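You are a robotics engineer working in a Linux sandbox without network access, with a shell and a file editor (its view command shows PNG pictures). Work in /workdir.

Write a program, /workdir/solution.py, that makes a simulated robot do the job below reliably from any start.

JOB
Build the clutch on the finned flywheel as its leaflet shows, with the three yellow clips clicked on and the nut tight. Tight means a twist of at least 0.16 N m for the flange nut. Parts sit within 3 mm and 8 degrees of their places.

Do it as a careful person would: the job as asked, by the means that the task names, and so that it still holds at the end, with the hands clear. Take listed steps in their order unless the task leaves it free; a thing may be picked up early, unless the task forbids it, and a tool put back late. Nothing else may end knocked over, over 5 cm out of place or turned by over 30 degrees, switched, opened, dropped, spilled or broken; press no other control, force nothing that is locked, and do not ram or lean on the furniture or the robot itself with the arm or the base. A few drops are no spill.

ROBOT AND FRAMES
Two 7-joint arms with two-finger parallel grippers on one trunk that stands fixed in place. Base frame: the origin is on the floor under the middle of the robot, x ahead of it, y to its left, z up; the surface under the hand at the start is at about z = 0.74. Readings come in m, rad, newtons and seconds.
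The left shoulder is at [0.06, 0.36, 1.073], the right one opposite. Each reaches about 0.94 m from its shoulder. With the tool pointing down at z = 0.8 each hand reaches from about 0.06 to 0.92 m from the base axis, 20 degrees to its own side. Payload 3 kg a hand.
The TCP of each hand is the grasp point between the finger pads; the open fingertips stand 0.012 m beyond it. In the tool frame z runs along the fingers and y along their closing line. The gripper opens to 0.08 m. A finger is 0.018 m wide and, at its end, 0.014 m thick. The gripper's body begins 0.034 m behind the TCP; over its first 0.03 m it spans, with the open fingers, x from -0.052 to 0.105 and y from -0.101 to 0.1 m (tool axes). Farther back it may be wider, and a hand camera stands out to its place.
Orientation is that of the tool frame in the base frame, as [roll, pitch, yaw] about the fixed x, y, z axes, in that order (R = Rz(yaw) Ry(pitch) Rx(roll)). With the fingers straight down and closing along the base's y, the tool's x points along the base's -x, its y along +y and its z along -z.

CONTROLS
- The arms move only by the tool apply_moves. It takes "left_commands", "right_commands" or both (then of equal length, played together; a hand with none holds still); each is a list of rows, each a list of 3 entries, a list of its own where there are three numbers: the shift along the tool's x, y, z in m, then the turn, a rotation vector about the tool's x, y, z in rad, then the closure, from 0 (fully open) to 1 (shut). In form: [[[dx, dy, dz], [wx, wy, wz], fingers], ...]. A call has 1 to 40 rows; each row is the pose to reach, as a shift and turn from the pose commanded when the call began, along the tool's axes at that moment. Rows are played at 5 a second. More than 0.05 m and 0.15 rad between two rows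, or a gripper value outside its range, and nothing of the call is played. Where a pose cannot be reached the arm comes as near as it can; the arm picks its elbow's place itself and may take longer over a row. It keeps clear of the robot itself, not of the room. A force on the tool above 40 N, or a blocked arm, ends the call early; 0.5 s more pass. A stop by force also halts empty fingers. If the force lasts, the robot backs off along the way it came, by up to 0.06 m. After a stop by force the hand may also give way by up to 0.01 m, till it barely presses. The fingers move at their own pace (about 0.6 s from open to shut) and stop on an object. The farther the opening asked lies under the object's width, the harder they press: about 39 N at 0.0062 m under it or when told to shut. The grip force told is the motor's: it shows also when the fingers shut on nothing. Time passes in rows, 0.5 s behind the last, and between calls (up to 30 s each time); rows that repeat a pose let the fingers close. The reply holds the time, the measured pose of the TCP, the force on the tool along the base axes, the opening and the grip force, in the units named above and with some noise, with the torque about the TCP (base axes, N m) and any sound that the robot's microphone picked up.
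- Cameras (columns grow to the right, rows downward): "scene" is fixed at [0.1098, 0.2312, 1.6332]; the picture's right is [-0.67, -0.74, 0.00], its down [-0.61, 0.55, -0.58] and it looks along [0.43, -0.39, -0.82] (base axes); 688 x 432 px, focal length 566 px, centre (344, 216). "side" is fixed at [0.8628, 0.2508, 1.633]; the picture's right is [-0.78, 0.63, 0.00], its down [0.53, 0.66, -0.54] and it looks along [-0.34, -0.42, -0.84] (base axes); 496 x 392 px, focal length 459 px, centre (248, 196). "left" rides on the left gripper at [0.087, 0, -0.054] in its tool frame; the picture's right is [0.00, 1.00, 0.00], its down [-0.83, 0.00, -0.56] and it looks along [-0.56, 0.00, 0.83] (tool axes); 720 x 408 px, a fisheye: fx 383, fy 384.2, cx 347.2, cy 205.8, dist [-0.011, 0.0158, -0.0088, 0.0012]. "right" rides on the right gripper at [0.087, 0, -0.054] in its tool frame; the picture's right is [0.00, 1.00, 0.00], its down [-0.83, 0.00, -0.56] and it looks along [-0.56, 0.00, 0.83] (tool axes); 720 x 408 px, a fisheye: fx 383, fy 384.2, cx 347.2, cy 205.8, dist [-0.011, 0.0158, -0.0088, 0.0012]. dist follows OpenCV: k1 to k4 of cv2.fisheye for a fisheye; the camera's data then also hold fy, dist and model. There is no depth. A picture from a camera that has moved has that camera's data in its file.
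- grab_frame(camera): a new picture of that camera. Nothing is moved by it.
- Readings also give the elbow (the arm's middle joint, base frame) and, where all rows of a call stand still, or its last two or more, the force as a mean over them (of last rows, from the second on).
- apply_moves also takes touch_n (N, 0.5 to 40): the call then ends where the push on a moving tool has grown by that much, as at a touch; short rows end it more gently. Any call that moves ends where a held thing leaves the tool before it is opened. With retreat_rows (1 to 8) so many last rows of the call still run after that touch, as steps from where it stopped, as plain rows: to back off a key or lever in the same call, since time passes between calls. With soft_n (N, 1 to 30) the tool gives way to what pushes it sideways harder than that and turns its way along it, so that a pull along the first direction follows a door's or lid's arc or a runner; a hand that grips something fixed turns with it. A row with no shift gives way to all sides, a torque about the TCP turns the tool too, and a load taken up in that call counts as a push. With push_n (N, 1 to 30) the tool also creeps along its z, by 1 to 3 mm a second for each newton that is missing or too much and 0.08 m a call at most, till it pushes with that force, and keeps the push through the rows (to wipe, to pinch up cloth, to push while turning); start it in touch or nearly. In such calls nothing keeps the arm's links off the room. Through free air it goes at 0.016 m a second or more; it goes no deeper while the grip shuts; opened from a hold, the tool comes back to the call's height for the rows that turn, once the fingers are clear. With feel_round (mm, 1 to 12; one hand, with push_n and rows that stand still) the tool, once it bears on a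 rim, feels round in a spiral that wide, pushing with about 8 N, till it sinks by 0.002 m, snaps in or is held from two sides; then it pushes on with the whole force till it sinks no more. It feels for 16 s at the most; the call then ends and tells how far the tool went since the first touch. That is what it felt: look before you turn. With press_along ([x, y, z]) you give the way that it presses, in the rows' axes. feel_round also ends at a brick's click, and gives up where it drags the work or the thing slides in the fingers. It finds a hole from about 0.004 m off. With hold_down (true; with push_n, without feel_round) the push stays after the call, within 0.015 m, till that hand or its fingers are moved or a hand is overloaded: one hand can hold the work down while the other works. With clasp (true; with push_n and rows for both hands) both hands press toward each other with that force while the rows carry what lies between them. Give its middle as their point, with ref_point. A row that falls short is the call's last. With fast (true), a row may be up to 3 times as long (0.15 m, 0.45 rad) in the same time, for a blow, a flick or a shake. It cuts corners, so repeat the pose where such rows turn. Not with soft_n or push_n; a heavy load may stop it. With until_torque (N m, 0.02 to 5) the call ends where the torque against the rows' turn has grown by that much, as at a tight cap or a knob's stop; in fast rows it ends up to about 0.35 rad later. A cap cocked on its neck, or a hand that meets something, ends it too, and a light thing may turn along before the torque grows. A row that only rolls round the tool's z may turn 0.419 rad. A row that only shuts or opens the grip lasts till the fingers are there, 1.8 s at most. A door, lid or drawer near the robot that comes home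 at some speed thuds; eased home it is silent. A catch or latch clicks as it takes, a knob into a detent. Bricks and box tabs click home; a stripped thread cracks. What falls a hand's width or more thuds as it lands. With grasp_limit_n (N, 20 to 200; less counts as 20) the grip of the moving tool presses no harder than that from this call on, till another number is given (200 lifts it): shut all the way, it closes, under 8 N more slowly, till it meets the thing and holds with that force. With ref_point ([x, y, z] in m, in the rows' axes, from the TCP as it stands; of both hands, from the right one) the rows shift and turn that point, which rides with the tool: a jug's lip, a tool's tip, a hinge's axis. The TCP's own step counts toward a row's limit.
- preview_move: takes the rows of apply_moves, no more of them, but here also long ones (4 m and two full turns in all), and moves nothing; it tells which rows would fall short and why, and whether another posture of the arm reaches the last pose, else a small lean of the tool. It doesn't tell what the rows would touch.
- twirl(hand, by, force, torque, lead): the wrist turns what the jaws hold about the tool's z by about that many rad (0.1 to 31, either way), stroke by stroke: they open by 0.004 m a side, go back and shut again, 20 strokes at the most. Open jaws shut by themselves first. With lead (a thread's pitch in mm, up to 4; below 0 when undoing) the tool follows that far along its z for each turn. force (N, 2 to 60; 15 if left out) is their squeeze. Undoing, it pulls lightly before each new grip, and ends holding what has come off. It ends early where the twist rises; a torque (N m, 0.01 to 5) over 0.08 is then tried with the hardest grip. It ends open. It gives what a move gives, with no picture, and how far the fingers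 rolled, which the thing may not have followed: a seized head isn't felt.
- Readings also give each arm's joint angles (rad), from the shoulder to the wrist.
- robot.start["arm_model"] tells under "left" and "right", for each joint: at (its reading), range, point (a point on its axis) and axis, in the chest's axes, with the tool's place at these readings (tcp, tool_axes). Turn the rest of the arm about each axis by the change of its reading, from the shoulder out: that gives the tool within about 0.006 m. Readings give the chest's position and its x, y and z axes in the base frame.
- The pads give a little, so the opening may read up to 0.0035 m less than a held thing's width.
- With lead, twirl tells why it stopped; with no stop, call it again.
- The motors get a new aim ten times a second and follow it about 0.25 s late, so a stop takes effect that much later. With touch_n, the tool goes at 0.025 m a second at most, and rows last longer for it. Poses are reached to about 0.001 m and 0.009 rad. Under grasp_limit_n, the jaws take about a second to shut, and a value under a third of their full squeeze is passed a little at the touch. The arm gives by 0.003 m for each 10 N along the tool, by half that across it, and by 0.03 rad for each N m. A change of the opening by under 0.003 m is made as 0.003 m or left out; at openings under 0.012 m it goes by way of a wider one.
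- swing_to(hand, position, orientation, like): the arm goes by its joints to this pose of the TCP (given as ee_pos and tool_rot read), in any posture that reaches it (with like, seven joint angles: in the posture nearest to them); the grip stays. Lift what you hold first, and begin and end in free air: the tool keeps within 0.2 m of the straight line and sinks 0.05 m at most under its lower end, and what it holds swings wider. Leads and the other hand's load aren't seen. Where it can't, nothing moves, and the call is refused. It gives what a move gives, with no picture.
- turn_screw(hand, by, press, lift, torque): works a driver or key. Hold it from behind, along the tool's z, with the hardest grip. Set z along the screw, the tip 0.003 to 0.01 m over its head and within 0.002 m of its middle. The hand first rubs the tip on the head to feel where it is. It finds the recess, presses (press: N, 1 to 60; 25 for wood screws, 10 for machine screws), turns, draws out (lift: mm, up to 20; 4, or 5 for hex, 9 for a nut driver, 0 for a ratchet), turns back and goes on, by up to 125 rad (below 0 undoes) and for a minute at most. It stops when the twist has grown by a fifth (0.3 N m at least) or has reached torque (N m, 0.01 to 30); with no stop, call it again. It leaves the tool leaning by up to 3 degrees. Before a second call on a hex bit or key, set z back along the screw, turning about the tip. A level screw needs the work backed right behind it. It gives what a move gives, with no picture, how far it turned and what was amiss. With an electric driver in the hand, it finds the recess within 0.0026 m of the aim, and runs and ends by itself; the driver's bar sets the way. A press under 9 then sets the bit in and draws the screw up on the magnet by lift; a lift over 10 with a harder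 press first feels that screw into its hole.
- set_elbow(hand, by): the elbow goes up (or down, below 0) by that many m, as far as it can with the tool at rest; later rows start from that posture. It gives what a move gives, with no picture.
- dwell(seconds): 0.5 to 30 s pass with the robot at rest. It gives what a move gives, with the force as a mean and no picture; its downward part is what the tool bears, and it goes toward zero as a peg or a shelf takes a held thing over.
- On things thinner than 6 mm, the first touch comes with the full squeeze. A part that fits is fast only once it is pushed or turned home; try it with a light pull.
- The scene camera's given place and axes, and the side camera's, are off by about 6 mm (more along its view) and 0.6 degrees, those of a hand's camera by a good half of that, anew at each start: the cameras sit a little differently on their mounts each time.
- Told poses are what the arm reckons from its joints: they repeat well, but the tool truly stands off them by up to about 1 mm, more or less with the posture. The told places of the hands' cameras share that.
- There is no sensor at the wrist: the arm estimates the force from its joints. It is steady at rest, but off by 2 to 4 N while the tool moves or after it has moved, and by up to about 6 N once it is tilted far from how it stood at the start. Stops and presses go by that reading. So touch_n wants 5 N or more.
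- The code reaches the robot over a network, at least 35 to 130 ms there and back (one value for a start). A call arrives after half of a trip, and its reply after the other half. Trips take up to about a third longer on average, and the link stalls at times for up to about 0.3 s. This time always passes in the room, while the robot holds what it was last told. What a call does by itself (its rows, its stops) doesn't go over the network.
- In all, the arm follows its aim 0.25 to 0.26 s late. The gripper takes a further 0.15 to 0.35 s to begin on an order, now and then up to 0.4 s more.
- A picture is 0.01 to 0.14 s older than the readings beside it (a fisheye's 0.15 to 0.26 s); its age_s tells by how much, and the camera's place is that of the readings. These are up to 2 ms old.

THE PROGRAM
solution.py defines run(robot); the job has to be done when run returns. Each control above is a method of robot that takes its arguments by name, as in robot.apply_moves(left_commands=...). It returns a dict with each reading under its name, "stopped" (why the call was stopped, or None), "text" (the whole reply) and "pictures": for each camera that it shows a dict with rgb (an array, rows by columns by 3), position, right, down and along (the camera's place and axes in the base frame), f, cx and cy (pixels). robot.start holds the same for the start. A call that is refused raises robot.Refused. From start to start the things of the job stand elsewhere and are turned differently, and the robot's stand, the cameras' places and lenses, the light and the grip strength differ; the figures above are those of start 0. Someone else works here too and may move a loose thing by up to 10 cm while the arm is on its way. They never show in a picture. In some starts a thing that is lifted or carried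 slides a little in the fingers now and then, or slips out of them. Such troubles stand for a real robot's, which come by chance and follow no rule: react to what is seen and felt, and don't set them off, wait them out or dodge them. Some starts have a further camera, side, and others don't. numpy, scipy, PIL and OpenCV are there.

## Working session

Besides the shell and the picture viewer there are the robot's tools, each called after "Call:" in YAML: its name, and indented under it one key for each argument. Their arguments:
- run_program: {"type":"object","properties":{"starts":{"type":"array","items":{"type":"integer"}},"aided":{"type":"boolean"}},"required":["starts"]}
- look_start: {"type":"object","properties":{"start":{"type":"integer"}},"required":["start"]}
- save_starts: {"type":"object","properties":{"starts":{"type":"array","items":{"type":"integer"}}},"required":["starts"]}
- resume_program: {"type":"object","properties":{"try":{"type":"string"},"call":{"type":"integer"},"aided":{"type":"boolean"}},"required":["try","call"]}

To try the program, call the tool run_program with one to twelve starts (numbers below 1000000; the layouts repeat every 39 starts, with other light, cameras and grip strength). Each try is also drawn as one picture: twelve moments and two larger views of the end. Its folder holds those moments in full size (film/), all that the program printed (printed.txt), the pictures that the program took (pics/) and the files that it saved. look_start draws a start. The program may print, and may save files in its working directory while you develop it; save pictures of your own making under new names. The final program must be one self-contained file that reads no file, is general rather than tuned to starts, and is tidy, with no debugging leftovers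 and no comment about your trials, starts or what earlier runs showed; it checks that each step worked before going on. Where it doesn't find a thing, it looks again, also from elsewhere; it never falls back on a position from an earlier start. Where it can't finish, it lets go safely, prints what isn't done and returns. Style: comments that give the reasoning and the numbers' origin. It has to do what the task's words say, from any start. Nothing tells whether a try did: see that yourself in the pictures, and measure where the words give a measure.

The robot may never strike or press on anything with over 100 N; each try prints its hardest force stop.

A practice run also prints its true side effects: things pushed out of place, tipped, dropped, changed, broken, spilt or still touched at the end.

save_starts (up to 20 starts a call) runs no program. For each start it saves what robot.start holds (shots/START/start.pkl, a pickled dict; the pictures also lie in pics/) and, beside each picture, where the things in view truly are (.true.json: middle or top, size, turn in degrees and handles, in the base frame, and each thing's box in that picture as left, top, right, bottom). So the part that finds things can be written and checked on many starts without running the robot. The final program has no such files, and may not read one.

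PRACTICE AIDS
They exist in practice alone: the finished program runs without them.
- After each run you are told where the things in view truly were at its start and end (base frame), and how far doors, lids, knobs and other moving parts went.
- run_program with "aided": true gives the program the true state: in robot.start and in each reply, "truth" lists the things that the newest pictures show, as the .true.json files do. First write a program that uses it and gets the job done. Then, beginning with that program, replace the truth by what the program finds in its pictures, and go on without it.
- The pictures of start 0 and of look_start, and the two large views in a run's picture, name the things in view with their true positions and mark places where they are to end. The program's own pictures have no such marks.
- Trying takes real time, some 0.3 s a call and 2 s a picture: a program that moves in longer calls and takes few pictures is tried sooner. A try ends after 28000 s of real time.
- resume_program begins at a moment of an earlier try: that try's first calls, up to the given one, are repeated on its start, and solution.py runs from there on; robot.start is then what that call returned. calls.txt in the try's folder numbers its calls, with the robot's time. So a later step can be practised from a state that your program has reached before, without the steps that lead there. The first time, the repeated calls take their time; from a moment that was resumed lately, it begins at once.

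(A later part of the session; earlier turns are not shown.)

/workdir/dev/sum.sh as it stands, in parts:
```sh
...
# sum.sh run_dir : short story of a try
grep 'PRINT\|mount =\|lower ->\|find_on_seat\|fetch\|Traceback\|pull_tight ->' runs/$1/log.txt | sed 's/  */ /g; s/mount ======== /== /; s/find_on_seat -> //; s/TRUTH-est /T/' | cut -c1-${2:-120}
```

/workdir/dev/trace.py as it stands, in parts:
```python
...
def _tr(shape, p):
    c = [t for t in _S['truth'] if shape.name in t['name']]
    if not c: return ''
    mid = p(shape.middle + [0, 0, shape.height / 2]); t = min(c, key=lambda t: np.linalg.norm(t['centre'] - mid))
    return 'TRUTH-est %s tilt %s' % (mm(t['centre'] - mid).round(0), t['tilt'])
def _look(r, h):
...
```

Call:
run_program:
  starts: [40,46,44,41]
  aided: true

```text
start 40: the program ran to its end; ended at 626 s after 544 calls; force stops 0; side effects: none; picture: runs/032_start40/film.png
truly, at the start (base frame, m): finned flywheel middle [0.654, -0.105, 0.776], turned -93.0 degrees; copper shim middle [0.595, 0.086, 0.756], turned -90.0 degrees; clutch shoe middle [0.747, 0.217, 0.746], turned 99.0 degrees; copper shim middle [0.595, 0.055, 0.747], turned -96.0 degrees; clutch shoe middle [0.511, 0.212, 0.746], turned -80.0 degrees; copper shim middle [0.595, -0.006, 0.756], turned -90.0 degrees; clutch shoe middle [0.659, 0.135, 0.746], turned 180.0 degrees; bronze bush middle [0.722, 0.05, 0.756], turned 17.0 degrees; clutch drum middle [0.472, -0.265, 0.76], turned -170.0 degrees; pivot clip middle [0.767, -0.072, 0.744], turned -21.0 degrees; pivot clip middle [0.598, -0.218, 0.744], turned -59.0 degrees; pivot clip middle [0.527, -0.176, 0.744], turned -166.0 degrees; flange nut middle [0.774, -0.212, 0.747], turned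 44.0 degrees; valve cap middle [0.595, 0.281, 0.751], turned -90.0 degrees; valve cap middle [0.595, 0.353, 0.751], turned -90.0 degrees; inlet strainer middle [0.68, 0.32, 0.766], turned -90.0 degrees
truly, at the end (base frame, m): finned flywheel middle [0.654, -0.105, 0.776], turned -93.0 degrees; copper shim middle [0.679, -0.107, 0.761], turned 86.0 degrees; clutch shoe middle [0.673, -0.093, 0.768], turned -4.0 degrees; copper shim middle [0.64, -0.127, 0.761], turned -144.0 degrees; clutch shoe middle [0.514, 0.21, 0.746], turned -84.0 degrees; copper shim middle [0.643, -0.083, 0.761], turned 9.0 degrees; clutch shoe middle [0.634, -0.096, 0.768], turned 117.0 degrees; bronze bush middle [0.722, 0.05, 0.756], turned 17.0 degrees; clutch drum middle [0.472, -0.265, 0.76], turned -170.0 degrees; pivot clip middle [0.767, -0.072, 0.744], turned -21.0 degrees; pivot clip middle [0.598, -0.218, 0.744], turned -59.0 degrees; pivot clip middle [0.527, -0.176, 0.744], turned -166.0 degrees; flange nut middle [0.774, -0.212, 0.747], turned 44.0 degrees; valve cap middle [0.595, 0.353, 0.751], turned -90.0 degrees; valve cap middle [0.595, 0.425, 0.751], turned -90.0 degrees; valve cap middle [0.595, 0.281, 0.751], turned -90.0 degrees
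Setback 1: the shoe has left the fingers.
Setback 2: the shoe is not on the flywheel.
Setback 3: the jaws closed to 21.8 mm on the shoe.
Setback 4: the jaws closed to 21.8 mm on the shoe.
Setback 5: the jaws closed to 21.8 mm on the shoe.
Setback 6: the jaws closed to 21.8 mm on the shoe.
Given up, as the jaws closed to 21.8 mm on the shoe. Not done: 1 x shoe, 3 x clip, 1 x bush, 1 x drum, 1 x nut.

start 46: the program ran to its end; ended at 514 s after 477 calls; force stops 0; side effects: none; picture: runs/032_start46/film.png
truly, at the start (base frame, m): finned flywheel middle [0.633, -0.13, 0.776], turned 68.0 degrees; copper shim middle [0.595, 0.086, 0.756], turned -90.0 degrees; clutch shoe middle [0.744, -0.19, 0.746], turned 17.0 degrees; copper shim middle [0.595, 0.04, 0.756], turned -90.0 degrees; clutch shoe middle [0.718, 0.03, 0.746], turned 56.0 degrees; copper shim middle [0.601, 0.009, 0.747], turned -87.0 degrees; clutch shoe middle [0.613, 0.123, 0.746], turned -139.0 degrees; bronze bush middle [0.533, -0.113, 0.756], turned 19.0 degrees; clutch drum middle [0.691, -0.358, 0.76], turned -113.0 degrees; pivot clip middle [0.629, -0.237, 0.744], turned 54.0 degrees; pivot clip middle [0.454, -0.258, 0.744], turned 152.0 degrees; pivot clip middle [0.55, -0.277, 0.744], turned -138.0 degrees; flange nut middle [0.48, -0.002, 0.747], turned -44.0 degrees; valve cap middle [0.595, 0.281, 0.751], turned -90.0 degrees; valve cap middle [0.595, 0.353, 0.751], turned -90.0 degrees; inlet strainer middle [0.68, 0.32, 0.766], turned -90.0 degrees
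truly, at the end (base frame, m): 
Setback 1: the shim has left the fingers.
Setback 2: the shoe has left the fingers.
Setback 3: the shoe is not on the flywheel.
Setback 4: the shoe does not go home.
Setback 5: the shoe does not go home.
Setback 6: the shoe does not go home.
Given up, as the shoe does not go home. Not done: 3 x shoe, 3 x clip, 1 x bush, 1 x drum, 1 x nut.

start 44: the program ran to its end; ended at 790 s after 596 calls; force stops 0; side effects: none; picture: runs/032_start44/film.png
truly, at the start (base frame, m): finned flywheel middle [0.611, -0.134, 0.776], turned 2.0 degrees; copper shim middle [0.595, 0.086, 0.756], turned -90.0 degrees; clutch shoe middle [0.492, 0.102, 0.746], turned -123.0 degrees; copper shim middle [0.597, 0.041, 0.756], turned -84.0 degrees; clutch shoe middle [0.457, -0.094, 0.746], turned -85.0 degrees; copper shim middle [0.595, -0.006, 0.756], turned -90.0 degrees; clutch shoe middle [0.772, 0.186, 0.746], turned -19.0 degrees; bronze bush middle [0.729, 0.01, 0.756], turned -130.0 degrees; clutch drum middle [0.617, -0.292, 0.76], turned -80.0 degrees; pivot clip middle [0.493, -0.274, 0.744], turned 78.0 degrees; pivot clip middle [0.727, -0.112, 0.744], turned 171.0 degrees; pivot clip middle [0.727, -0.401, 0.744], turned 5.0 degrees; flange nut middle [0.683, -0.041, 0.747], turned 100.0 degrees; valve cap middle [0.595, 0.281, 0.751], turned -90.0 degrees; inlet strainer middle [0.68, 0.32, 0.766], turned -90.0 degrees; valve cap middle [0.595, 0.353, 0.751], turned -90.0 degrees
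truly, at the end (base frame, m): finned flywheel middle [0.529, -0.195, 0.776], turned -11.0 degrees; copper shim middle [0.534, -0.17, 0.761], turned -173.0 degrees; clutch shoe middle [0.517, -0.214, 0.768], turned -161.0 degrees; copper shim middle [0.548, -0.212, 0.761], turned 55.0 degrees; clutch shoe middle [0.519, -0.174, 0.768], turned 77.0 degrees; copper shim middle [0.505, -0.203, 0.761], turned -72.0 degrees; clutch shoe middle [0.552, -0.196, 0.768], turned -41.0 degrees; bronze bush middle [0.529, -0.194, 0.786], turned -156.0 degrees; clutch drum middle [0.529, -0.195, 0.782], turned -70.0 degrees; pivot clip middle [0.505, -0.203, 0.778], turned 50.0 degrees; pivot clip middle [0.548, -0.212, 0.778], turned -56.0 degrees; flange nut middle [0.529, -0.195, 0.809], turned -111.0 degrees; valve cap middle [0.595, 0.353, 0.751], turned -90.0 degrees; valve cap middle [0.595, 0.425, 0.751], turned -90.0 degrees; valve cap middle [0.595, 0.281, 0.751], turned -90.0 degrees; inlet strainer middle [0.68, 0.32, 0.766], turned -90.0 degrees
Setback 1: the flywheel is not where it was.
0.0 -0.35977916696549883
0.05 -0.003583498619470493
0.23 -0.1348571774933216
The clutch is built.

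start 41: the program ran to its end; ended at 597 s after 540 calls; force stops 0; side effects: none; picture: runs/032_start41/film.png
truly, at the start (base frame, m): finned flywheel middle [0.468, -0.159, 0.776], turned 91.0 degrees; copper shim middle [0.595, 0.086, 0.756], turned -90.0 degrees; clutch shoe middle [0.701, -0.121, 0.746], turned -144.0 degrees; copper shim middle [0.595, 0.04, 0.756], turned -90.0 degrees; clutch shoe middle [0.71, 0.044, 0.746], turned 3.0 degrees; copper shim middle [0.595, -0.006, 0.756], turned -90.0 degrees; clutch shoe middle [0.503, 0.004, 0.746], turned 69.0 degrees; bronze bush middle [0.732, -0.302, 0.756], turned 49.0 degrees; clutch drum middle [0.619, -0.305, 0.76], turned 158.0 degrees; pivot clip middle [0.777, -0.02, 0.744], turned -159.0 degrees; pivot clip middle [0.55, -0.48, 0.744], turned -125.0 degrees; pivot clip middle [0.64, -0.048, 0.744], turned 156.0 degrees; flange nut middle [0.617, -0.148, 0.747], turned 117.0 degrees; valve cap middle [0.595, 0.281, 0.751], turned -90.0 degrees; inlet strainer middle [0.68, 0.32, 0.766], turned -90.0 degrees; air chamber middle [0.76, 0.32, 0.777], turned -90.0 degrees
truly, at the end (base frame, m): finned flywheel middle [0.468, -0.158, 0.776], turned 91.0 degrees; copper shim middle [0.481, -0.136, 0.761], turned 134.0 degrees; clutch shoe middle [0.451, -0.173, 0.768], turned -178.0 degrees; copper shim middle [0.481, -0.181, 0.761], turned 31.0 degrees; clutch shoe middle [0.489, -0.166, 0.768], turned -59.0 degrees; copper shim middle [0.442, -0.159, 0.761], turned -89.0 degrees; clutch shoe middle [0.465, -0.136, 0.768], turned 59.0 degrees; bronze bush middle [0.732, -0.302, 0.756], turned 49.0 degrees; clutch drum middle [0.619, -0.305, 0.76], turned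 158.0 degrees; pivot clip middle [0.777, -0.02, 0.744], turned -159.0 degrees; pivot clip middle [0.55, -0.48, 0.744], turned -125.0 degrees; pivot clip middle [0.443, -0.159, 0.778], turned 165.0 degrees; flange nut middle [0.617, -0.148, 0.747], turned 117.0 degrees; valve cap middle [0.595, 0.353, 0.751], turned -90.0 degrees; valve cap middle [0.595, 0.425, 0.751], turned -90.0 degrees; valve cap middle [0.595, 0.281, 0.751], turned -90.0 degrees
Setback 1: the clip is not where it was.
Setback 2: the clip is not where it was.
Setback 3: the clip is not where it was.
Setback 4: the clip is not where it was.
Setback 5: the clip is not where it was.
Setback 6: the clip is not where it was.
Given up, as the clip is not where it was. Not done: 2 x clip, 1 x bush, 1 x drum, 1 x nut.
```

```bash
cd /workdir && for r in 032_start40 032_start46; do echo "#### $r"; grep 'PRINT\|mount =\|lower ->\|find_on_seat\|  load \|take \|put_down' runs/$r/log.txt | sed 's/  */ /g; s/mount ======== /== /; s/find_on_seat -> //; s/TRUTH-est /T/' | cut -c1-120 | awk '!/load/ || !/shift \[ ?-?0\.[0-3]? +-?0\.[0-3]? +-?0\.[0-3]? ?\]/ || /m0\.[0-6]/' | head -64; done
```

```text
#### 032_start40
 59 68 == shim
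 62 70 take shim [594.9 -5.4 15. ] y0.0 t0.00 right yaw 3.14 lean 0.00 feel 0
 82 95 lower -> 0.0
 87 99 shim [ 0. -0.2 0.8] y-0.0 t0.00 m0.96 T[ 0. -0. -0.] tilt 0
 87 99 == shim
 90 104 take shim [595.6 55.5 6. ] y0.0 t0.00 right yaw 1.57 lean 0.00 feel 1
 117 132 lower -> -0.5
 122 136 shim [-0.3 -0.2 -0.2] y-0.0 t0.00 m0.96 T[-0. -0. 0.] tilt 0
 122 136 == shim
 125 140 take shim [595. 86.4 15. ] y0.0 t0.00 right yaw 0.00 lean 0.00 feel 0
 145 163 lower -> 0.0
 150 167 shim [ 0.1 -0.3 1. ] y0.0 t0.00 m0.96 T[-0. -0. -1.] tilt 0
 150 167 == shoe
 153 173 take shoe [677.4 148.6 0. ] y179.8 t0.00 right yaw 0.55 lean 0.00 feel 0
 163 183 load shoe [ 0.3 1.4 16.6] shift [ 0.4 -0. -0.8] tilt 0.01 m0.91 T[ 1. 1. -0.] tilt 0
 164 185 PRINT Setback 1: the shoe has left the fingers.
 211 238 shoe None m0.21 None
 211 238 PRINT Setback 2: the shoe is not on the flywheel.
 255 288 == shoe
 259 295 take shoe [673.8 154.1 0.1] y-167.1 t0.00 left yaw -0.55 lean 0.00 feel 0
 266 304 PRINT Setback 3: the jaws closed to 21.8 mm on the shoe.
 311 356 == shoe
 318 367 take shoe [673.5 152.6 0.1] y-169.3 t0.00 left yaw -0.58 lean 0.00 feel 0
 325 376 PRINT Setback 4: the jaws closed to 21.8 mm on the shoe.
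 370 428 == shoe
 373 431 take shoe [673.1 151.6 0.1] y-170.6 t0.00 right yaw 0.72 lean 0.00 feel 0
 383 442 load shoe [-0.6 1.6 16.8] shift [ 0.7 0.1 -0.2] tilt 0.01 m0.93 T[ 1. 1. -1.] tilt 0
 401 457 lower -> 14.7
 421 474 lower -> -0.4
 426 478 shoe [0.1 0.3 1. ] y1.1 t0.01 m0.92 T[ 1. -1. -0.] tilt 0
 426 478 == shoe
 430 486 take shoe [763.2 201. 0.1] y98.9 t0.00 left yaw -0.86 lean -0.30 feel 0
 440 497 load shoe [-7.5 1.5 16.9] shift [ 0.5 -0. -0.2] tilt 0.02 m0.82 T[ 1. -1. 0.] tilt 0
 440 497 put_down shoe
 446 510 == shoe
 450 516 take shoe [ 511. -104.4 0.1] y-2.1 t0.00 right yaw 0.52 lean 0.00 feel 0
 460 526 load shoe [ 1.3 -1.5 17. ] shift [ 0.3 -0.1 -0.4] tilt 0.01 m1.00 T[-1. -1. -0.] tilt 1
 470 537 lower -> 0.2
 475 542 shoe [0.1 0. 0.4] y0.3 t0.00 m0.92 T[-1. -1. 0.] tilt 0
 475 542 == shoe
 478 544 take shoe [494.7 227.3 0.1] y-79.5 t0.00 right yaw 0.98 lean 0.00 feel 0
 485 552 PRINT Setback 5: the jaws closed to 21.8 mm on the shoe.
 531 607 == shoe
 534 610 take shoe [496.2 226.8 0.1] y-80.9 t0.00 right yaw 0.96 lean 0.00 feel 0
 541 620 PRINT Setback 6: the jaws closed to 21.8 mm on the shoe.
 543 623 PRINT Given up, as the jaws closed to 21.8 mm on the shoe. Not done: 1 x shoe, 3 x clip, 1 x bush, 1 x drum, 1 
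#### 032_start46
 59 68 == shim
 62 72 take shim [601.7 8.2 6. ] y0.0 t0.00 right yaw 1.57 lean 0.00 feel 1
 94 105 lower -> -0.2
 99 110 shim [ 0.3 -0.2 1. ] y0.0 t0.00 m0.88 T[-1. 0. -0.] tilt 0
 99 110 == shim
 102 117 take shim [595. 39.4 15. ] y0.0 t0.00 right yaw -0.00 lean 0.00 feel 0
 122 138 lower -> -0.0
 127 142 shim [ 0.2 0.3 -0.2] y-0.0 t0.00 m1.00 T[-0. 0. 1.] tilt 0
 127 142 == shim
 130 147 take shim [595.2 84.9 15. ] y0.0 t0.00 right yaw 1.57 lean 0.00 feel 1
 143 161 PRINT Setback 1: the shim has left the fingers.
 190 214 shim [-0. -0.1 0.7] y0.0 t0.00 m0.46 T[-25. 15. 1.] tilt 173
 190 214 == shoe
 193 217 take shoe [719.9 6.3 -0.5] y56.3 t0.00 right yaw 1.54 lean 0.00 feel 0
 203 228 load shoe [ 1.4 -1.5 17. ] shift [ 0.5 -0. -0.4] tilt 0.01 m0.98 T[-0. 0. 0.] tilt 0
 205 231 PRINT Setback 2: the shoe has left the fingers.
 252 283 shoe None m0.18 None
 252 283 PRINT Setback 3: the shoe is not on the flywheel.
 296 334 == shoe
 299 338 take shoe [617.6 144.2 -0.5] y-139.4 t0.00 right yaw 1.27 lean 0.00 feel 0
 327 365 lower -> 14.8
 337 374 lower -> 14.4
 359 392 lower -> -0.4
 364 396 shoe [-0.5 0.3 2.1] y-0.3 t0.04 m0.97 
 366 398 shoe [-0.5 0.3 2.1] y-0.3 t0.04 m0.98 
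 368 399 shoe [-0.5 0.3 2.3] y-0.3 t0.04 m0.97 
 370 400 shoe [-0.5 0.3 2.1] y-0.3 t0.04 m0.97 
 370 400 PRINT Setback 4: the shoe does not go home.
 417 452 shoe [-0.4 0.3 2.2] y0.2 t0.04 m0.93 
 419 453 shoe [-0.4 0.3 2.3] y-0.0 t0.04 m0.93 
 421 454 shoe [-0.4 0.2 2.4] y-0.1 t0.04 m0.93 
 423 455 shoe [-0.4 0.3 2.4] y0.0 t0.04 m0.92 
 423 455 PRINT Setback 5: the shoe does not go home.
 470 508 shoe [-0.4 0.3 2.1] y0.0 t0.04 m0.95 
 472 509 shoe [-0.4 0.3 2.2] y0.2 t0.04 m0.94 
 474 510 shoe [-0.4 0.3 2.5] y0.2 t0.04 m0.95 
 476 511 shoe [-0.4 0.3 2.4] y0.3 t0.04 m0.96 
 476 511 PRINT Setback 6: the shoe does not go home.
 476 511 PRINT Given up, as the shoe does not go home. Not done: 3 x shoe, 3 x clip, 1 x bush, 1 x drum, 1 x nut.
```

View /workdir/runs/032_start46/film.png

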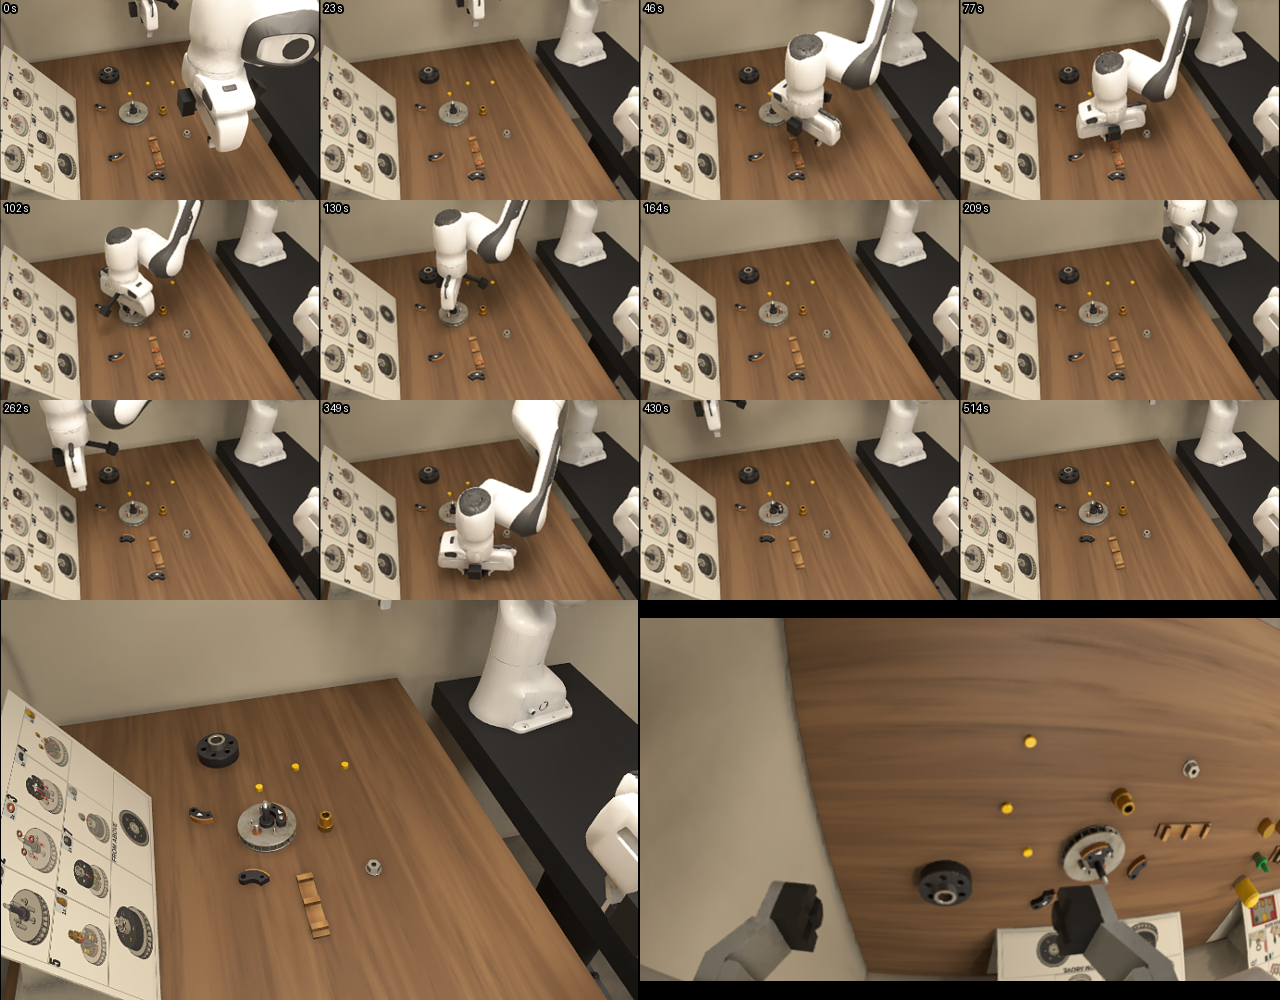

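```bash
cd /workdir && f() { awk -v a=$2 -v b=$3 '$1>=a && $1<=b' runs/$1/log.txt | grep -v 'look ->' | sed 's/  */ /g' | cut -c1-230; echo; }; f 032_start46 137 146; f 032_start46 199 207; f 032_start40 160 166; grep 'truth new' runs/032_start46/log.txt | tail -5;  grep 'truth new' runs/032_start40/log.txt | awk '$1>164 && $1<230'; grep -h -B3 -A1 'left the fingers\|LOST\|lost' runs/02[67]*/log.txt | sed 's/  */ /g' | cut -c1-200 | head -50
```

```text
 137 155 . r [596. 84.9 26.7] o23.7 F [0.2, -1.9, 2.1] Tz 0.11 e-174 {'touch_n': 5} ['stopped in row 8 (right hand): the force on the tool changed by as much as was asked; the commanded pose now l']
 138 156 . r [596. 84.9 26.7] o15.7 F [0.3, -2.0, 1.9] Tz 0.12 e-174 
 139 158 . r [595.5 84.8 42.6] o15.7 F [0.3, -0.2, -0.8] Tz -0.08 e-178 
 141 158 truth new copper shim [0.595, 0.086, 0.771] -90.0 1
 141 158 load shim [-0.2 -0.1 12. ] shift [-0.1 -0.1 0.3] tilt 0.00 m0.95 TRUTH-est [-0. 1. -0.] tilt 1
 141 158 line_up 
 142 160 . r [595.3 84.6 95.2] o15.7 F [-0.8, -0.7, -0.5] Tz -0.03 e-189 
 143 161 . r [ 634.9 -142.8 95.6] o0.0 F [-0.1, -1.3, 1.0] Tz -0.07 e-281 swing ['stopped (right hand): the held thing left the tool; the commanded pose is now the measured one']
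 143 161 PRINT Setback 1: the shim has left the fingers.
 143 161 prepare 
 143 161 survey 
 144 164 . r [ 379.4 -360.1 309.2] o0.0 F [0.6, -2.1, 0.0] Tz 0.09 e-360 swing 
 145 165 . l [380. 359.9 309.9] o80.0 F [0.4, -1.1, -1.1] Tz -0.01 e360 
 146 167 . l [370.1 169.8 249.7] o80.0 F [0.4, 0.1, -0.2] Tz -0.26 e392 swing 

 199 224 . r [717.3 31.1 17.2] o60.2 F [0.7, -1.0, -0.6] Tz -0.02 e-197 {'touch_n': 8} 
 200 225 . r [717.1 31.1 16.9] o50.6 F [-0.2, -1.4, 0.5] Tz 0.06 e-198 
 201 227 . r [717.8 31.1 32.2] o50.6 F [-0.8, -1.7, -0.9] Tz -0.01 e-199 
 203 228 truth new clutch shoe [0.719, 0.03, 0.761] 57.0 0
 203 228 load shoe [ 1.4 -1.5 17. ] shift [ 0.5 -0. -0.4] tilt 0.01 m0.98 TRUTH-est [-0. 0. 0.] tilt 0
 203 228 line_up 
 204 229 . r [717.8 31.4 101.8] o50.6 F [0.2, -1.2, -1.8] Tz -0.19 e-206 
 205 231 . r [652.4 -84.8 102.3] o0.0 F [0.9, -2.3, 0.8] Tz -0.09 e-256 swing ['stopped (right hand): the held thing left the tool; the commanded pose is now the measured one']
 205 231 PRINT Setback 2: the shoe has left the fingers.
 205 231 prepare 
 205 231 survey 
 206 234 . r [ 379.5 -359.9 309.3] o0.0 F [0.1, -0.9, -0.8] Tz 0.12 e-361 swing 
 207 235 . l [380. 359.9 309.5] o80.0 F [-1.7, 0.1, 0.7] Tz 0.09 e361 

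 160 181 . r [659.3 133.3 17.4] o50.5 F [0.0, -0.6, 1.5] Tz 0.06 e-154 
 161 182 . r [659.2 133.2 31.8] o50.5 F [0.9, -0.1, -3.1] Tz -0.19 e-154 
 163 183 truth new clutch shoe [0.659, 0.135, 0.761] 180.0 0
 163 183 load shoe [ 0.3 1.4 16.6] shift [ 0.4 -0. -0.8] tilt 0.01 m0.91 TRUTH-est [ 1. 1. -0.] tilt 0
 163 183 line_up 
 164 185 . r [658.7 133. 101.2] o40.6 F [-0.9, -0.2, -1.8] Tz -0.16 e-162 ['stopped in row 4 (right hand): the held thing left the tool; the commanded pose is now the measured one']
 164 185 PRINT Setback 1: the shoe has left the fingers.
 164 185 prepare 
 164 185 survey 
 165 188 . r [ 379.6 -359.8 309.7] o0.0 F [2.7, -0.5, 0.2] Tz 0.09 e-362 swing 
 166 189 . l [380. 360. 309.6] o79.9 F [-1.3, 0.7, -0.6] Tz 0.15 e361 

 112   127        truth new copper shim [0.595, 0.04, 0.771] -90.0 0
 127   142        truth new copper shim [0.61, -0.121, 0.761] -112.0 0
 141   158        truth new copper shim [0.595, 0.086, 0.771] -90.0 1
 148   168        truth new copper shim [0.612, -0.141, 0.762] -126.0 173
 203   228        truth new clutch shoe [0.719, 0.03, 0.761] 57.0 0
```

```bash
cd /workdir; ls; ls src dev; wc -l src/*; cat src/10_base.py src/20_shapes.py
```

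```text
__pycache__
dev
pics
runs
shots
solution.py
src
start0
tmp
dev:
ba.py
build.sh
draw.py
exp10.py
exp3.py
exp4.py
exp5.py
exp6.py
exp7.py
exp8.py
exp9.py
explib.py
explib2.py
geo.py
load.py
mont.py
replay.py
res.py
resume.py
sum.sh
trace.py

src:
10_base.py
20_shapes.py
30_vision.py
40_hand.py
50_bench.py
60_plan.py
70_job.py
   77 src/10_base.py
  206 src/20_shapes.py
  274 src/30_vision.py
  168 src/40_hand.py
  182 src/50_bench.py
  157 src/60_plan.py
  525 src/70_job.py
 1589 total
import cv2
import numpy as np
from scipy import fft, ndimage, spatial
from scipy.spatial.transform import Rotation

MM = 0.001
TURN = 2 * np.pi
UP = np.array([0.0, 0.0, 1.0])


class Trouble(Exception):
    """A step did not work out; the text says what was seen or felt."""


# ---------------------------------------------------------------------------
# Frames
# ---------------------------------------------------------------------------

def spin(vector):
    return Rotation.from_rotvec(vector).as_matrix()


def heading(angle):
    return np.array([np.cos(angle), np.sin(angle), 0.0])


def bearing(vector):
    return np.arctan2(vector[1], vector[0])


def wrap(angle, period=TURN):
    return (angle + period / 2) % period - period / 2


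def apart(a, b):
    """Distance between two points as seen from above."""
    return np.hypot(a[0] - b[0], a[1] - b[1])


class Pose:
    def __init__(self, pos=(0, 0, 0), axes=np.eye(3)):
        self.pos = np.array(pos, float)
        self.axes = axes

    @classmethod
    def flat(cls, pos, yaw=0.0):
        return cls(pos, spin(yaw * UP))

    def __call__(self, points):
        return np.asarray(points, float) @ self.axes.T + self.pos

    def __matmul__(self, other):
        return Pose(self(other.pos), self.axes @ other.axes)

    def inverse(self):
        return Pose(-self.pos @ self.axes, self.axes.T)

    def nudged(self, step):
        """Shifted by step[:3] and turned about its own origin by step[3:]."""
        return Pose(self.pos + step[:3], spin(step[3:]) @ self.axes)

    @property
    def yaw(self):
        return bearing(self.axes[:, 0])

    @property
    def tilt(self):
        return np.arccos(np.clip(self.axes[2, 2], -1, 1))


def tool_axes(yaw, lean=0.0):
    """Fingers down. At yaw 0 the camera is on the robot's side and looks ahead.

    A lean turns the tool about its closing line; above 0 it lowers the camera.
    """
    return spin(yaw * UP) @ spin([0, -lean, 0]) @ np.diag([-1.0, 1.0, -1.0])


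# ---------------------------------------------------------------------------
# The parts. Sizes are in mm, measured in calibrated pictures of the kit; a
# part's origin is in the middle of its underside.
# ---------------------------------------------------------------------------

RING = 25.35            # radius on which the flywheel's pins stand
GUIDE = 1.257           # from a pivot pin anticlockwise to its shoe's guide pin
DISC_TOP = 20.0
PIVOT_TOP = 39.6
COLLAR_TOP = 30.0
SHAFT_TOP = 60.0
STUD_TOP = 72.5
DRUM_SEAT = 22.0
THIRDS = np.arange(3) * TURN / 3

# Colours as multiples of the table's own, each with the leeway that shade and glare call for.
WOOD = (1.05, 0.33)
GREY = (0.2, 0.45)
COPPER = (2.05 - 0.15j, 0.73)
BRONZE = (1.8 + 0.8j, 0.7)
YELLOW = (3.0 + 2.0j, 1.8)


def arc(radius, z, start=0.0, end=TURN, at=(0, 0), count=None):
    """Points on a level circle, each with the direction in which the edge runs."""
    count = count or int(np.clip(radius * abs(end - start) / 1.5, 8, 60))
    a = start + (np.arange(count) + 0.5) * (end - start) / count
    c, s, o = np.cos(a), np.sin(a), np.zeros(count)
    return np.c_[(at[0] + radius * c) * MM, (at[1] + radius * s) * MM, o + z * MM, -s, c, o]


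def line(a, b, count=5):
    a, b = np.array(a, float), np.array(b, float)
    along = (b - a) / np.linalg.norm(b - a)
    points = a + np.linspace(0.15, 0.85, count)[:, None] * (b - a)
    return np.c_[points * MM, np.tile(along, (count, 1))]


def polygon(corners, z, count=5):
    return np.vstack([line((*a[:2], z), (*b[:2], z), count)
                      for a, b in zip(corners, np.roll(corners, 1, axis=0))])


def facing(eye, at=(0, 0)):
    return bearing(eye[:2] / MM - np.asarray(at)[:2])


def near(eye, radius, z, at=(0, 0), half=1.3):
    """The stretch of a circle that is turned toward the eye."""
    a = facing(eye, at)
    return arc(radius, z, a - half, a + half, at)


def far(eye, radius, z, at=(0, 0), half=1.6):
    a = facing(eye, at) + np.pi
    return arc(radius, z, a - half, a + half, at)


def flanks(eye, radius, low, high, at=(0, 0), count=5):
    """The two outlines of an upright cylinder."""
    half = np.arccos(min(1.0, radius / max(apart(eye / MM, at), 1e-6)))
    feet = [np.asarray(at)[:2] + radius * heading(facing(eye, at) + s * half)[:2] for s in (1, -1)]
    return np.vstack([line((*foot, low), (*foot, high), count) for foot in feet])


def moved(edges, pose):
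    return np.c_[pose(edges[:, :3]), edges[:, 3:] @ pose.axes.T]


class Shape:
    """What a part looks like.

    face     edges of its level top face, which look the same from everywhere
    sides    function of the eye: edges that shift with the point of view
    solids   upright cylinders (x, y, radius, low, high) that make up its bulk
    skin     points on its top where its colour shows
    colour   that colour and its leeway (see View.colour)
    period   turn after which it looks the same; 0 for a round part
    """

    def __init__(self, name, face, sides, solids, skin, colour, period=0.0):
        self.name, self.face, self.sides, self.period = name, np.vstack(face), sides, period
        self.skin, self.colour = skin[:, :3], colour
        self.solids = np.array(solids, float) * MM
        self.height = self.solids[:, 4].max()
        self.middle = np.append(self.solids[:, :2].mean(axis=0), 0.0)
        self.radius = max(apart(s, self.middle) + s[2] for s in self.solids)

    def edges(self, eye):
        return np.vstack(self.sides(eye))


def hidden(points, eye, solids):
    """Which of the points lie behind one of the cylinders."""
    ray = eye - points
    x, y, radius, low, high = solids.T[:, :, None]
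    rise = np.where(abs(ray[:, 2]) < 1e-6, 1e-6, ray[:, 2])
    ends = np.sort([(low - points[:, 2]) / rise, (high - 0.3 * MM - points[:, 2]) / rise], axis=0)
    first, last = np.maximum(ends[0], 0), np.minimum(ends[1], 1)
    dx, dy = x - points[:, 0], y - points[:, 1]
    s = (dx * ray[:, 0] + dy * ray[:, 1]) / (ray[:, 0] ** 2 + ray[:, 1] ** 2 + 1e-12)
    s = np.clip(s, first, last)
    miss = np.hypot(dx - s * ray[:, 0], dy - s * ray[:, 1])
    # The 0.3 mm keep a cylinder from hiding its own outline.
    return ((first < last) & (miss < radius - 0.3 * MM)).any(axis=0)


PIVOTS = [RING * heading(a)[:2] for a in THIRDS]
GUIDES = [RING * heading(a + GUIDE)[:2] for a in THIRDS]


def disc_sides(eye):
    return [far(eye, 50.5, 19.6, half=2.0), near(eye, 50.9, 18.9, half=1.0), near(eye, 51, 4.0, half=0.8)]


def flywheel_sides(eye):
    edges = disc_sides(eye) + [near(eye, 12.8, DISC_TOP), far(eye, 12.85, 29.55),
                               flanks(eye, 5.85, 36, 59, count=9), flanks(eye, 3.95, 63, 71)]
    for pivot, guide in zip(PIVOTS, GUIDES):
        edges += [flanks(eye, 3.9, 21, 38, pivot, 8), far(eye, 2.6, PIVOT_TOP, pivot, 1.0)[::2],
                  flanks(eye, 1.85, 23, 30, guide, 3)]
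    return edges


# What shows of the flywheel whatever is on it: its rim, beside a bulk as large as the drum.
DISC = Shape("flywheel", [arc(50, 19.8)], disc_sides,
             [(0, 0, 50.8, 0, 19.0), (0, 0, 41, 20, 46)], arc(46, DISC_TOP), GREY)
FLYWHEEL = Shape(
    "flywheel", [DISC.face], flywheel_sides,
    [(0, 0, 50.8, 0, 19.0), (0, 0, 12.7, 20, 30), (0, 0, 5.9, 30, SHAFT_TOP), (0, 0, 4, 60, STUD_TOP)]
    + [(*p, 3.9, 20, 38.5) for p in PIVOTS] + [(*g, 1.9, 20, 31) for g in GUIDES],
    DISC.skin, GREY, TURN / 3)

SHIM_THICK = 1.5
SHIM = Shape(
    "shim", [arc(8.4, SHIM_THICK), arc(4.4, SHIM_THICK)],
    lambda eye: [far(eye, 8.4, SHIM_THICK, half=1.9), near(eye, 4.55, SHIM_THICK, half=1.7)],
    [(0, 0, 8.4, 0, SHIM_THICK)], arc(6.4, SHIM_THICK), COPPER)

# The shims lie on the ribs of a wooden rack, or have slid off them. Its x axis runs along it.
RIBS, RIB_TOP, RACK_TOP = (-46, 0, 46), 15.0, 6.0
RACK_FACE = [polygon([(x - 5, -13), (x + 5, -13), (x + 5, 13), (x - 5, 13)], RIB_TOP) for x in RIBS]
RACK = Shape(
    "rack", RACK_FACE,
    lambda eye: RACK_FACE + [line((-60, s * 13, RACK_TOP), (60, s * 13, RACK_TOP), 24) for s in (1, -1)]
    + [line((s * 60, -13, RACK_TOP), (s * 60, 13, RACK_TOP), 8) for s in (1, -1)],
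    [(x, y, 5, RACK_TOP, RIB_TOP) for x in RIBS for y in (-9, 0, 9)]
    + [(x, 0, 13, 0, RACK_TOP) for x in range(-48, 49, 12)],
    line((-60, 0, RACK_TOP), (60, 0, RACK_TOP), 24), (1.2, 0.5), np.pi)

# A shoe's origin is the centre of its curve, which comes to lie on the shaft.
SHOE_TOP = 11.8
SHOE_FACE = [
    arc(4.3, SHOE_TOP, at=PIVOTS[0]), arc(2.85, SHOE_TOP, at=GUIDES[0]),
    arc(8.55, SHOE_TOP, -3.0, 0.0, PIVOTS[0]), arc(16.4, SHOE_TOP, 0.05, 1.45),
    arc(34.0, SHOE_TOP - 0.2, 0.0, 1.45), arc(36.3, SHOE_TOP - 0.3, 0.3, 1.45),
    line((*17 * heading(1.53)[:2], SHOE_TOP), (*34 * heading(1.53)[:2], SHOE_TOP), 8),
    polygon([(25.1, 14.3), (19.0, 10.8), (15.5, 20.3)], SHOE_TOP, 4)]
SHOE = Shape(
    "shoe", SHOE_FACE, lambda eye: SHOE_FACE,
    [(*PIVOTS[0], 8.4, 0, SHOE_TOP)]
    + [(*26.4 * heading(a)[:2], 9.7, 0, SHOE_TOP) for a in (0.35, 0.65, 0.95, 1.25)],
    arc(30.5, SHOE_TOP, 0.2, 1.4), GREY, TURN)

CLIP_TOP = 8.7
CLIP = Shape(
    "clip", [arc(6.7, CLIP_TOP)],
    lambda eye: [far(eye, 6.85, CLIP_TOP - 0.6), near(eye, 6.85, 0), flanks(eye, 6.85, 0, 8, count=4)],
    [(0, 0, 6.85, 0, CLIP_TOP)], arc(4, CLIP_TOP), YELLOW)

BUSH_TOP = 32.0
BUSH = Shape(
    "bush", [arc(9.8, BUSH_TOP), arc(6.45, BUSH_TOP)],
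    lambda eye: [far(eye, 9.5, BUSH_TOP), near(eye, 6.45, BUSH_TOP, half=1.5),
                 flanks(eye, 10.45, 15, 30, count=7), flanks(eye, 13.85, 0, 12), near(eye, 13.85, 0)],
    [(0, 0, 13.85, 0, 12.5), (0, 0, 10.45, 12.5, BUSH_TOP)], arc(8.2, BUSH_TOP), BRONZE)

DRUM_WEB, DRUM_TOP = 23.7, 39.1
DRUM_HOLES = [arc(5.4, DRUM_WEB, at=27.8 * heading(a), count=10) for a in np.arange(6) * TURN / 6]
DRUM = Shape(
    "drum", [arc(41.2, DRUM_WEB)] + DRUM_HOLES,
    lambda eye: [far(eye, 41.2, DRUM_WEB, half=1.8), near(eye, 41.3, 0.3, half=1.0), arc(16.8, DRUM_TOP),
                 near(eye, 11.2, DRUM_TOP, half=1.5)] + DRUM_HOLES,
    [(0, 0, 41.2, 0, DRUM_WEB), (0, 0, 16.8, DRUM_WEB, DRUM_TOP)], arc(37, DRUM_WEB), GREY, TURN / 6)

# The nut's x axis is square to a pair of its flats, 19 mm apart.
NUT_TOP = 14.0
NUT_FACE = [polygon([11.0 * heading((k + 0.5) * TURN / 6) for k in range(6)], NUT_TOP), arc(4.2, NUT_TOP)]
NUT = Shape(
    "nut", NUT_FACE,
    lambda eye: NUT_FACE + [arc(13.45, 2.6)],
    [(0, 0, 13.4, 0, 2.6), (0, 0, 10.4, 2.6, NUT_TOP)], arc(7, NUT_TOP), GREY, TURN / 6)


def assembly(seated, pending=None):
    """The flywheel with these (shape, seat) pairs on it, as one shape. A pending one only hides things."""
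    def sides(eye):
        return flywheel_sides(eye) + [moved(shape.edges(seat.inverse()(eye)), seat) for shape, seat in seated]

    solids = [FLYWHEEL.solids] + [
        np.c_[seat(shape.solids[:, :3] * (1, 1, 0))[:, :2], shape.solids[:, 2], shape.solids[:, 3:] + seat.pos[2]]
        for shape, seat in seated + [pending] * bool(pending)]
    whole = Shape("flywheel", [DISC.face], sides, np.vstack(solids) / MM, DISC.skin, GREY, TURN / 3)
    whole.middle, whole.radius = DISC.middle, DISC.radius
    return whole
```

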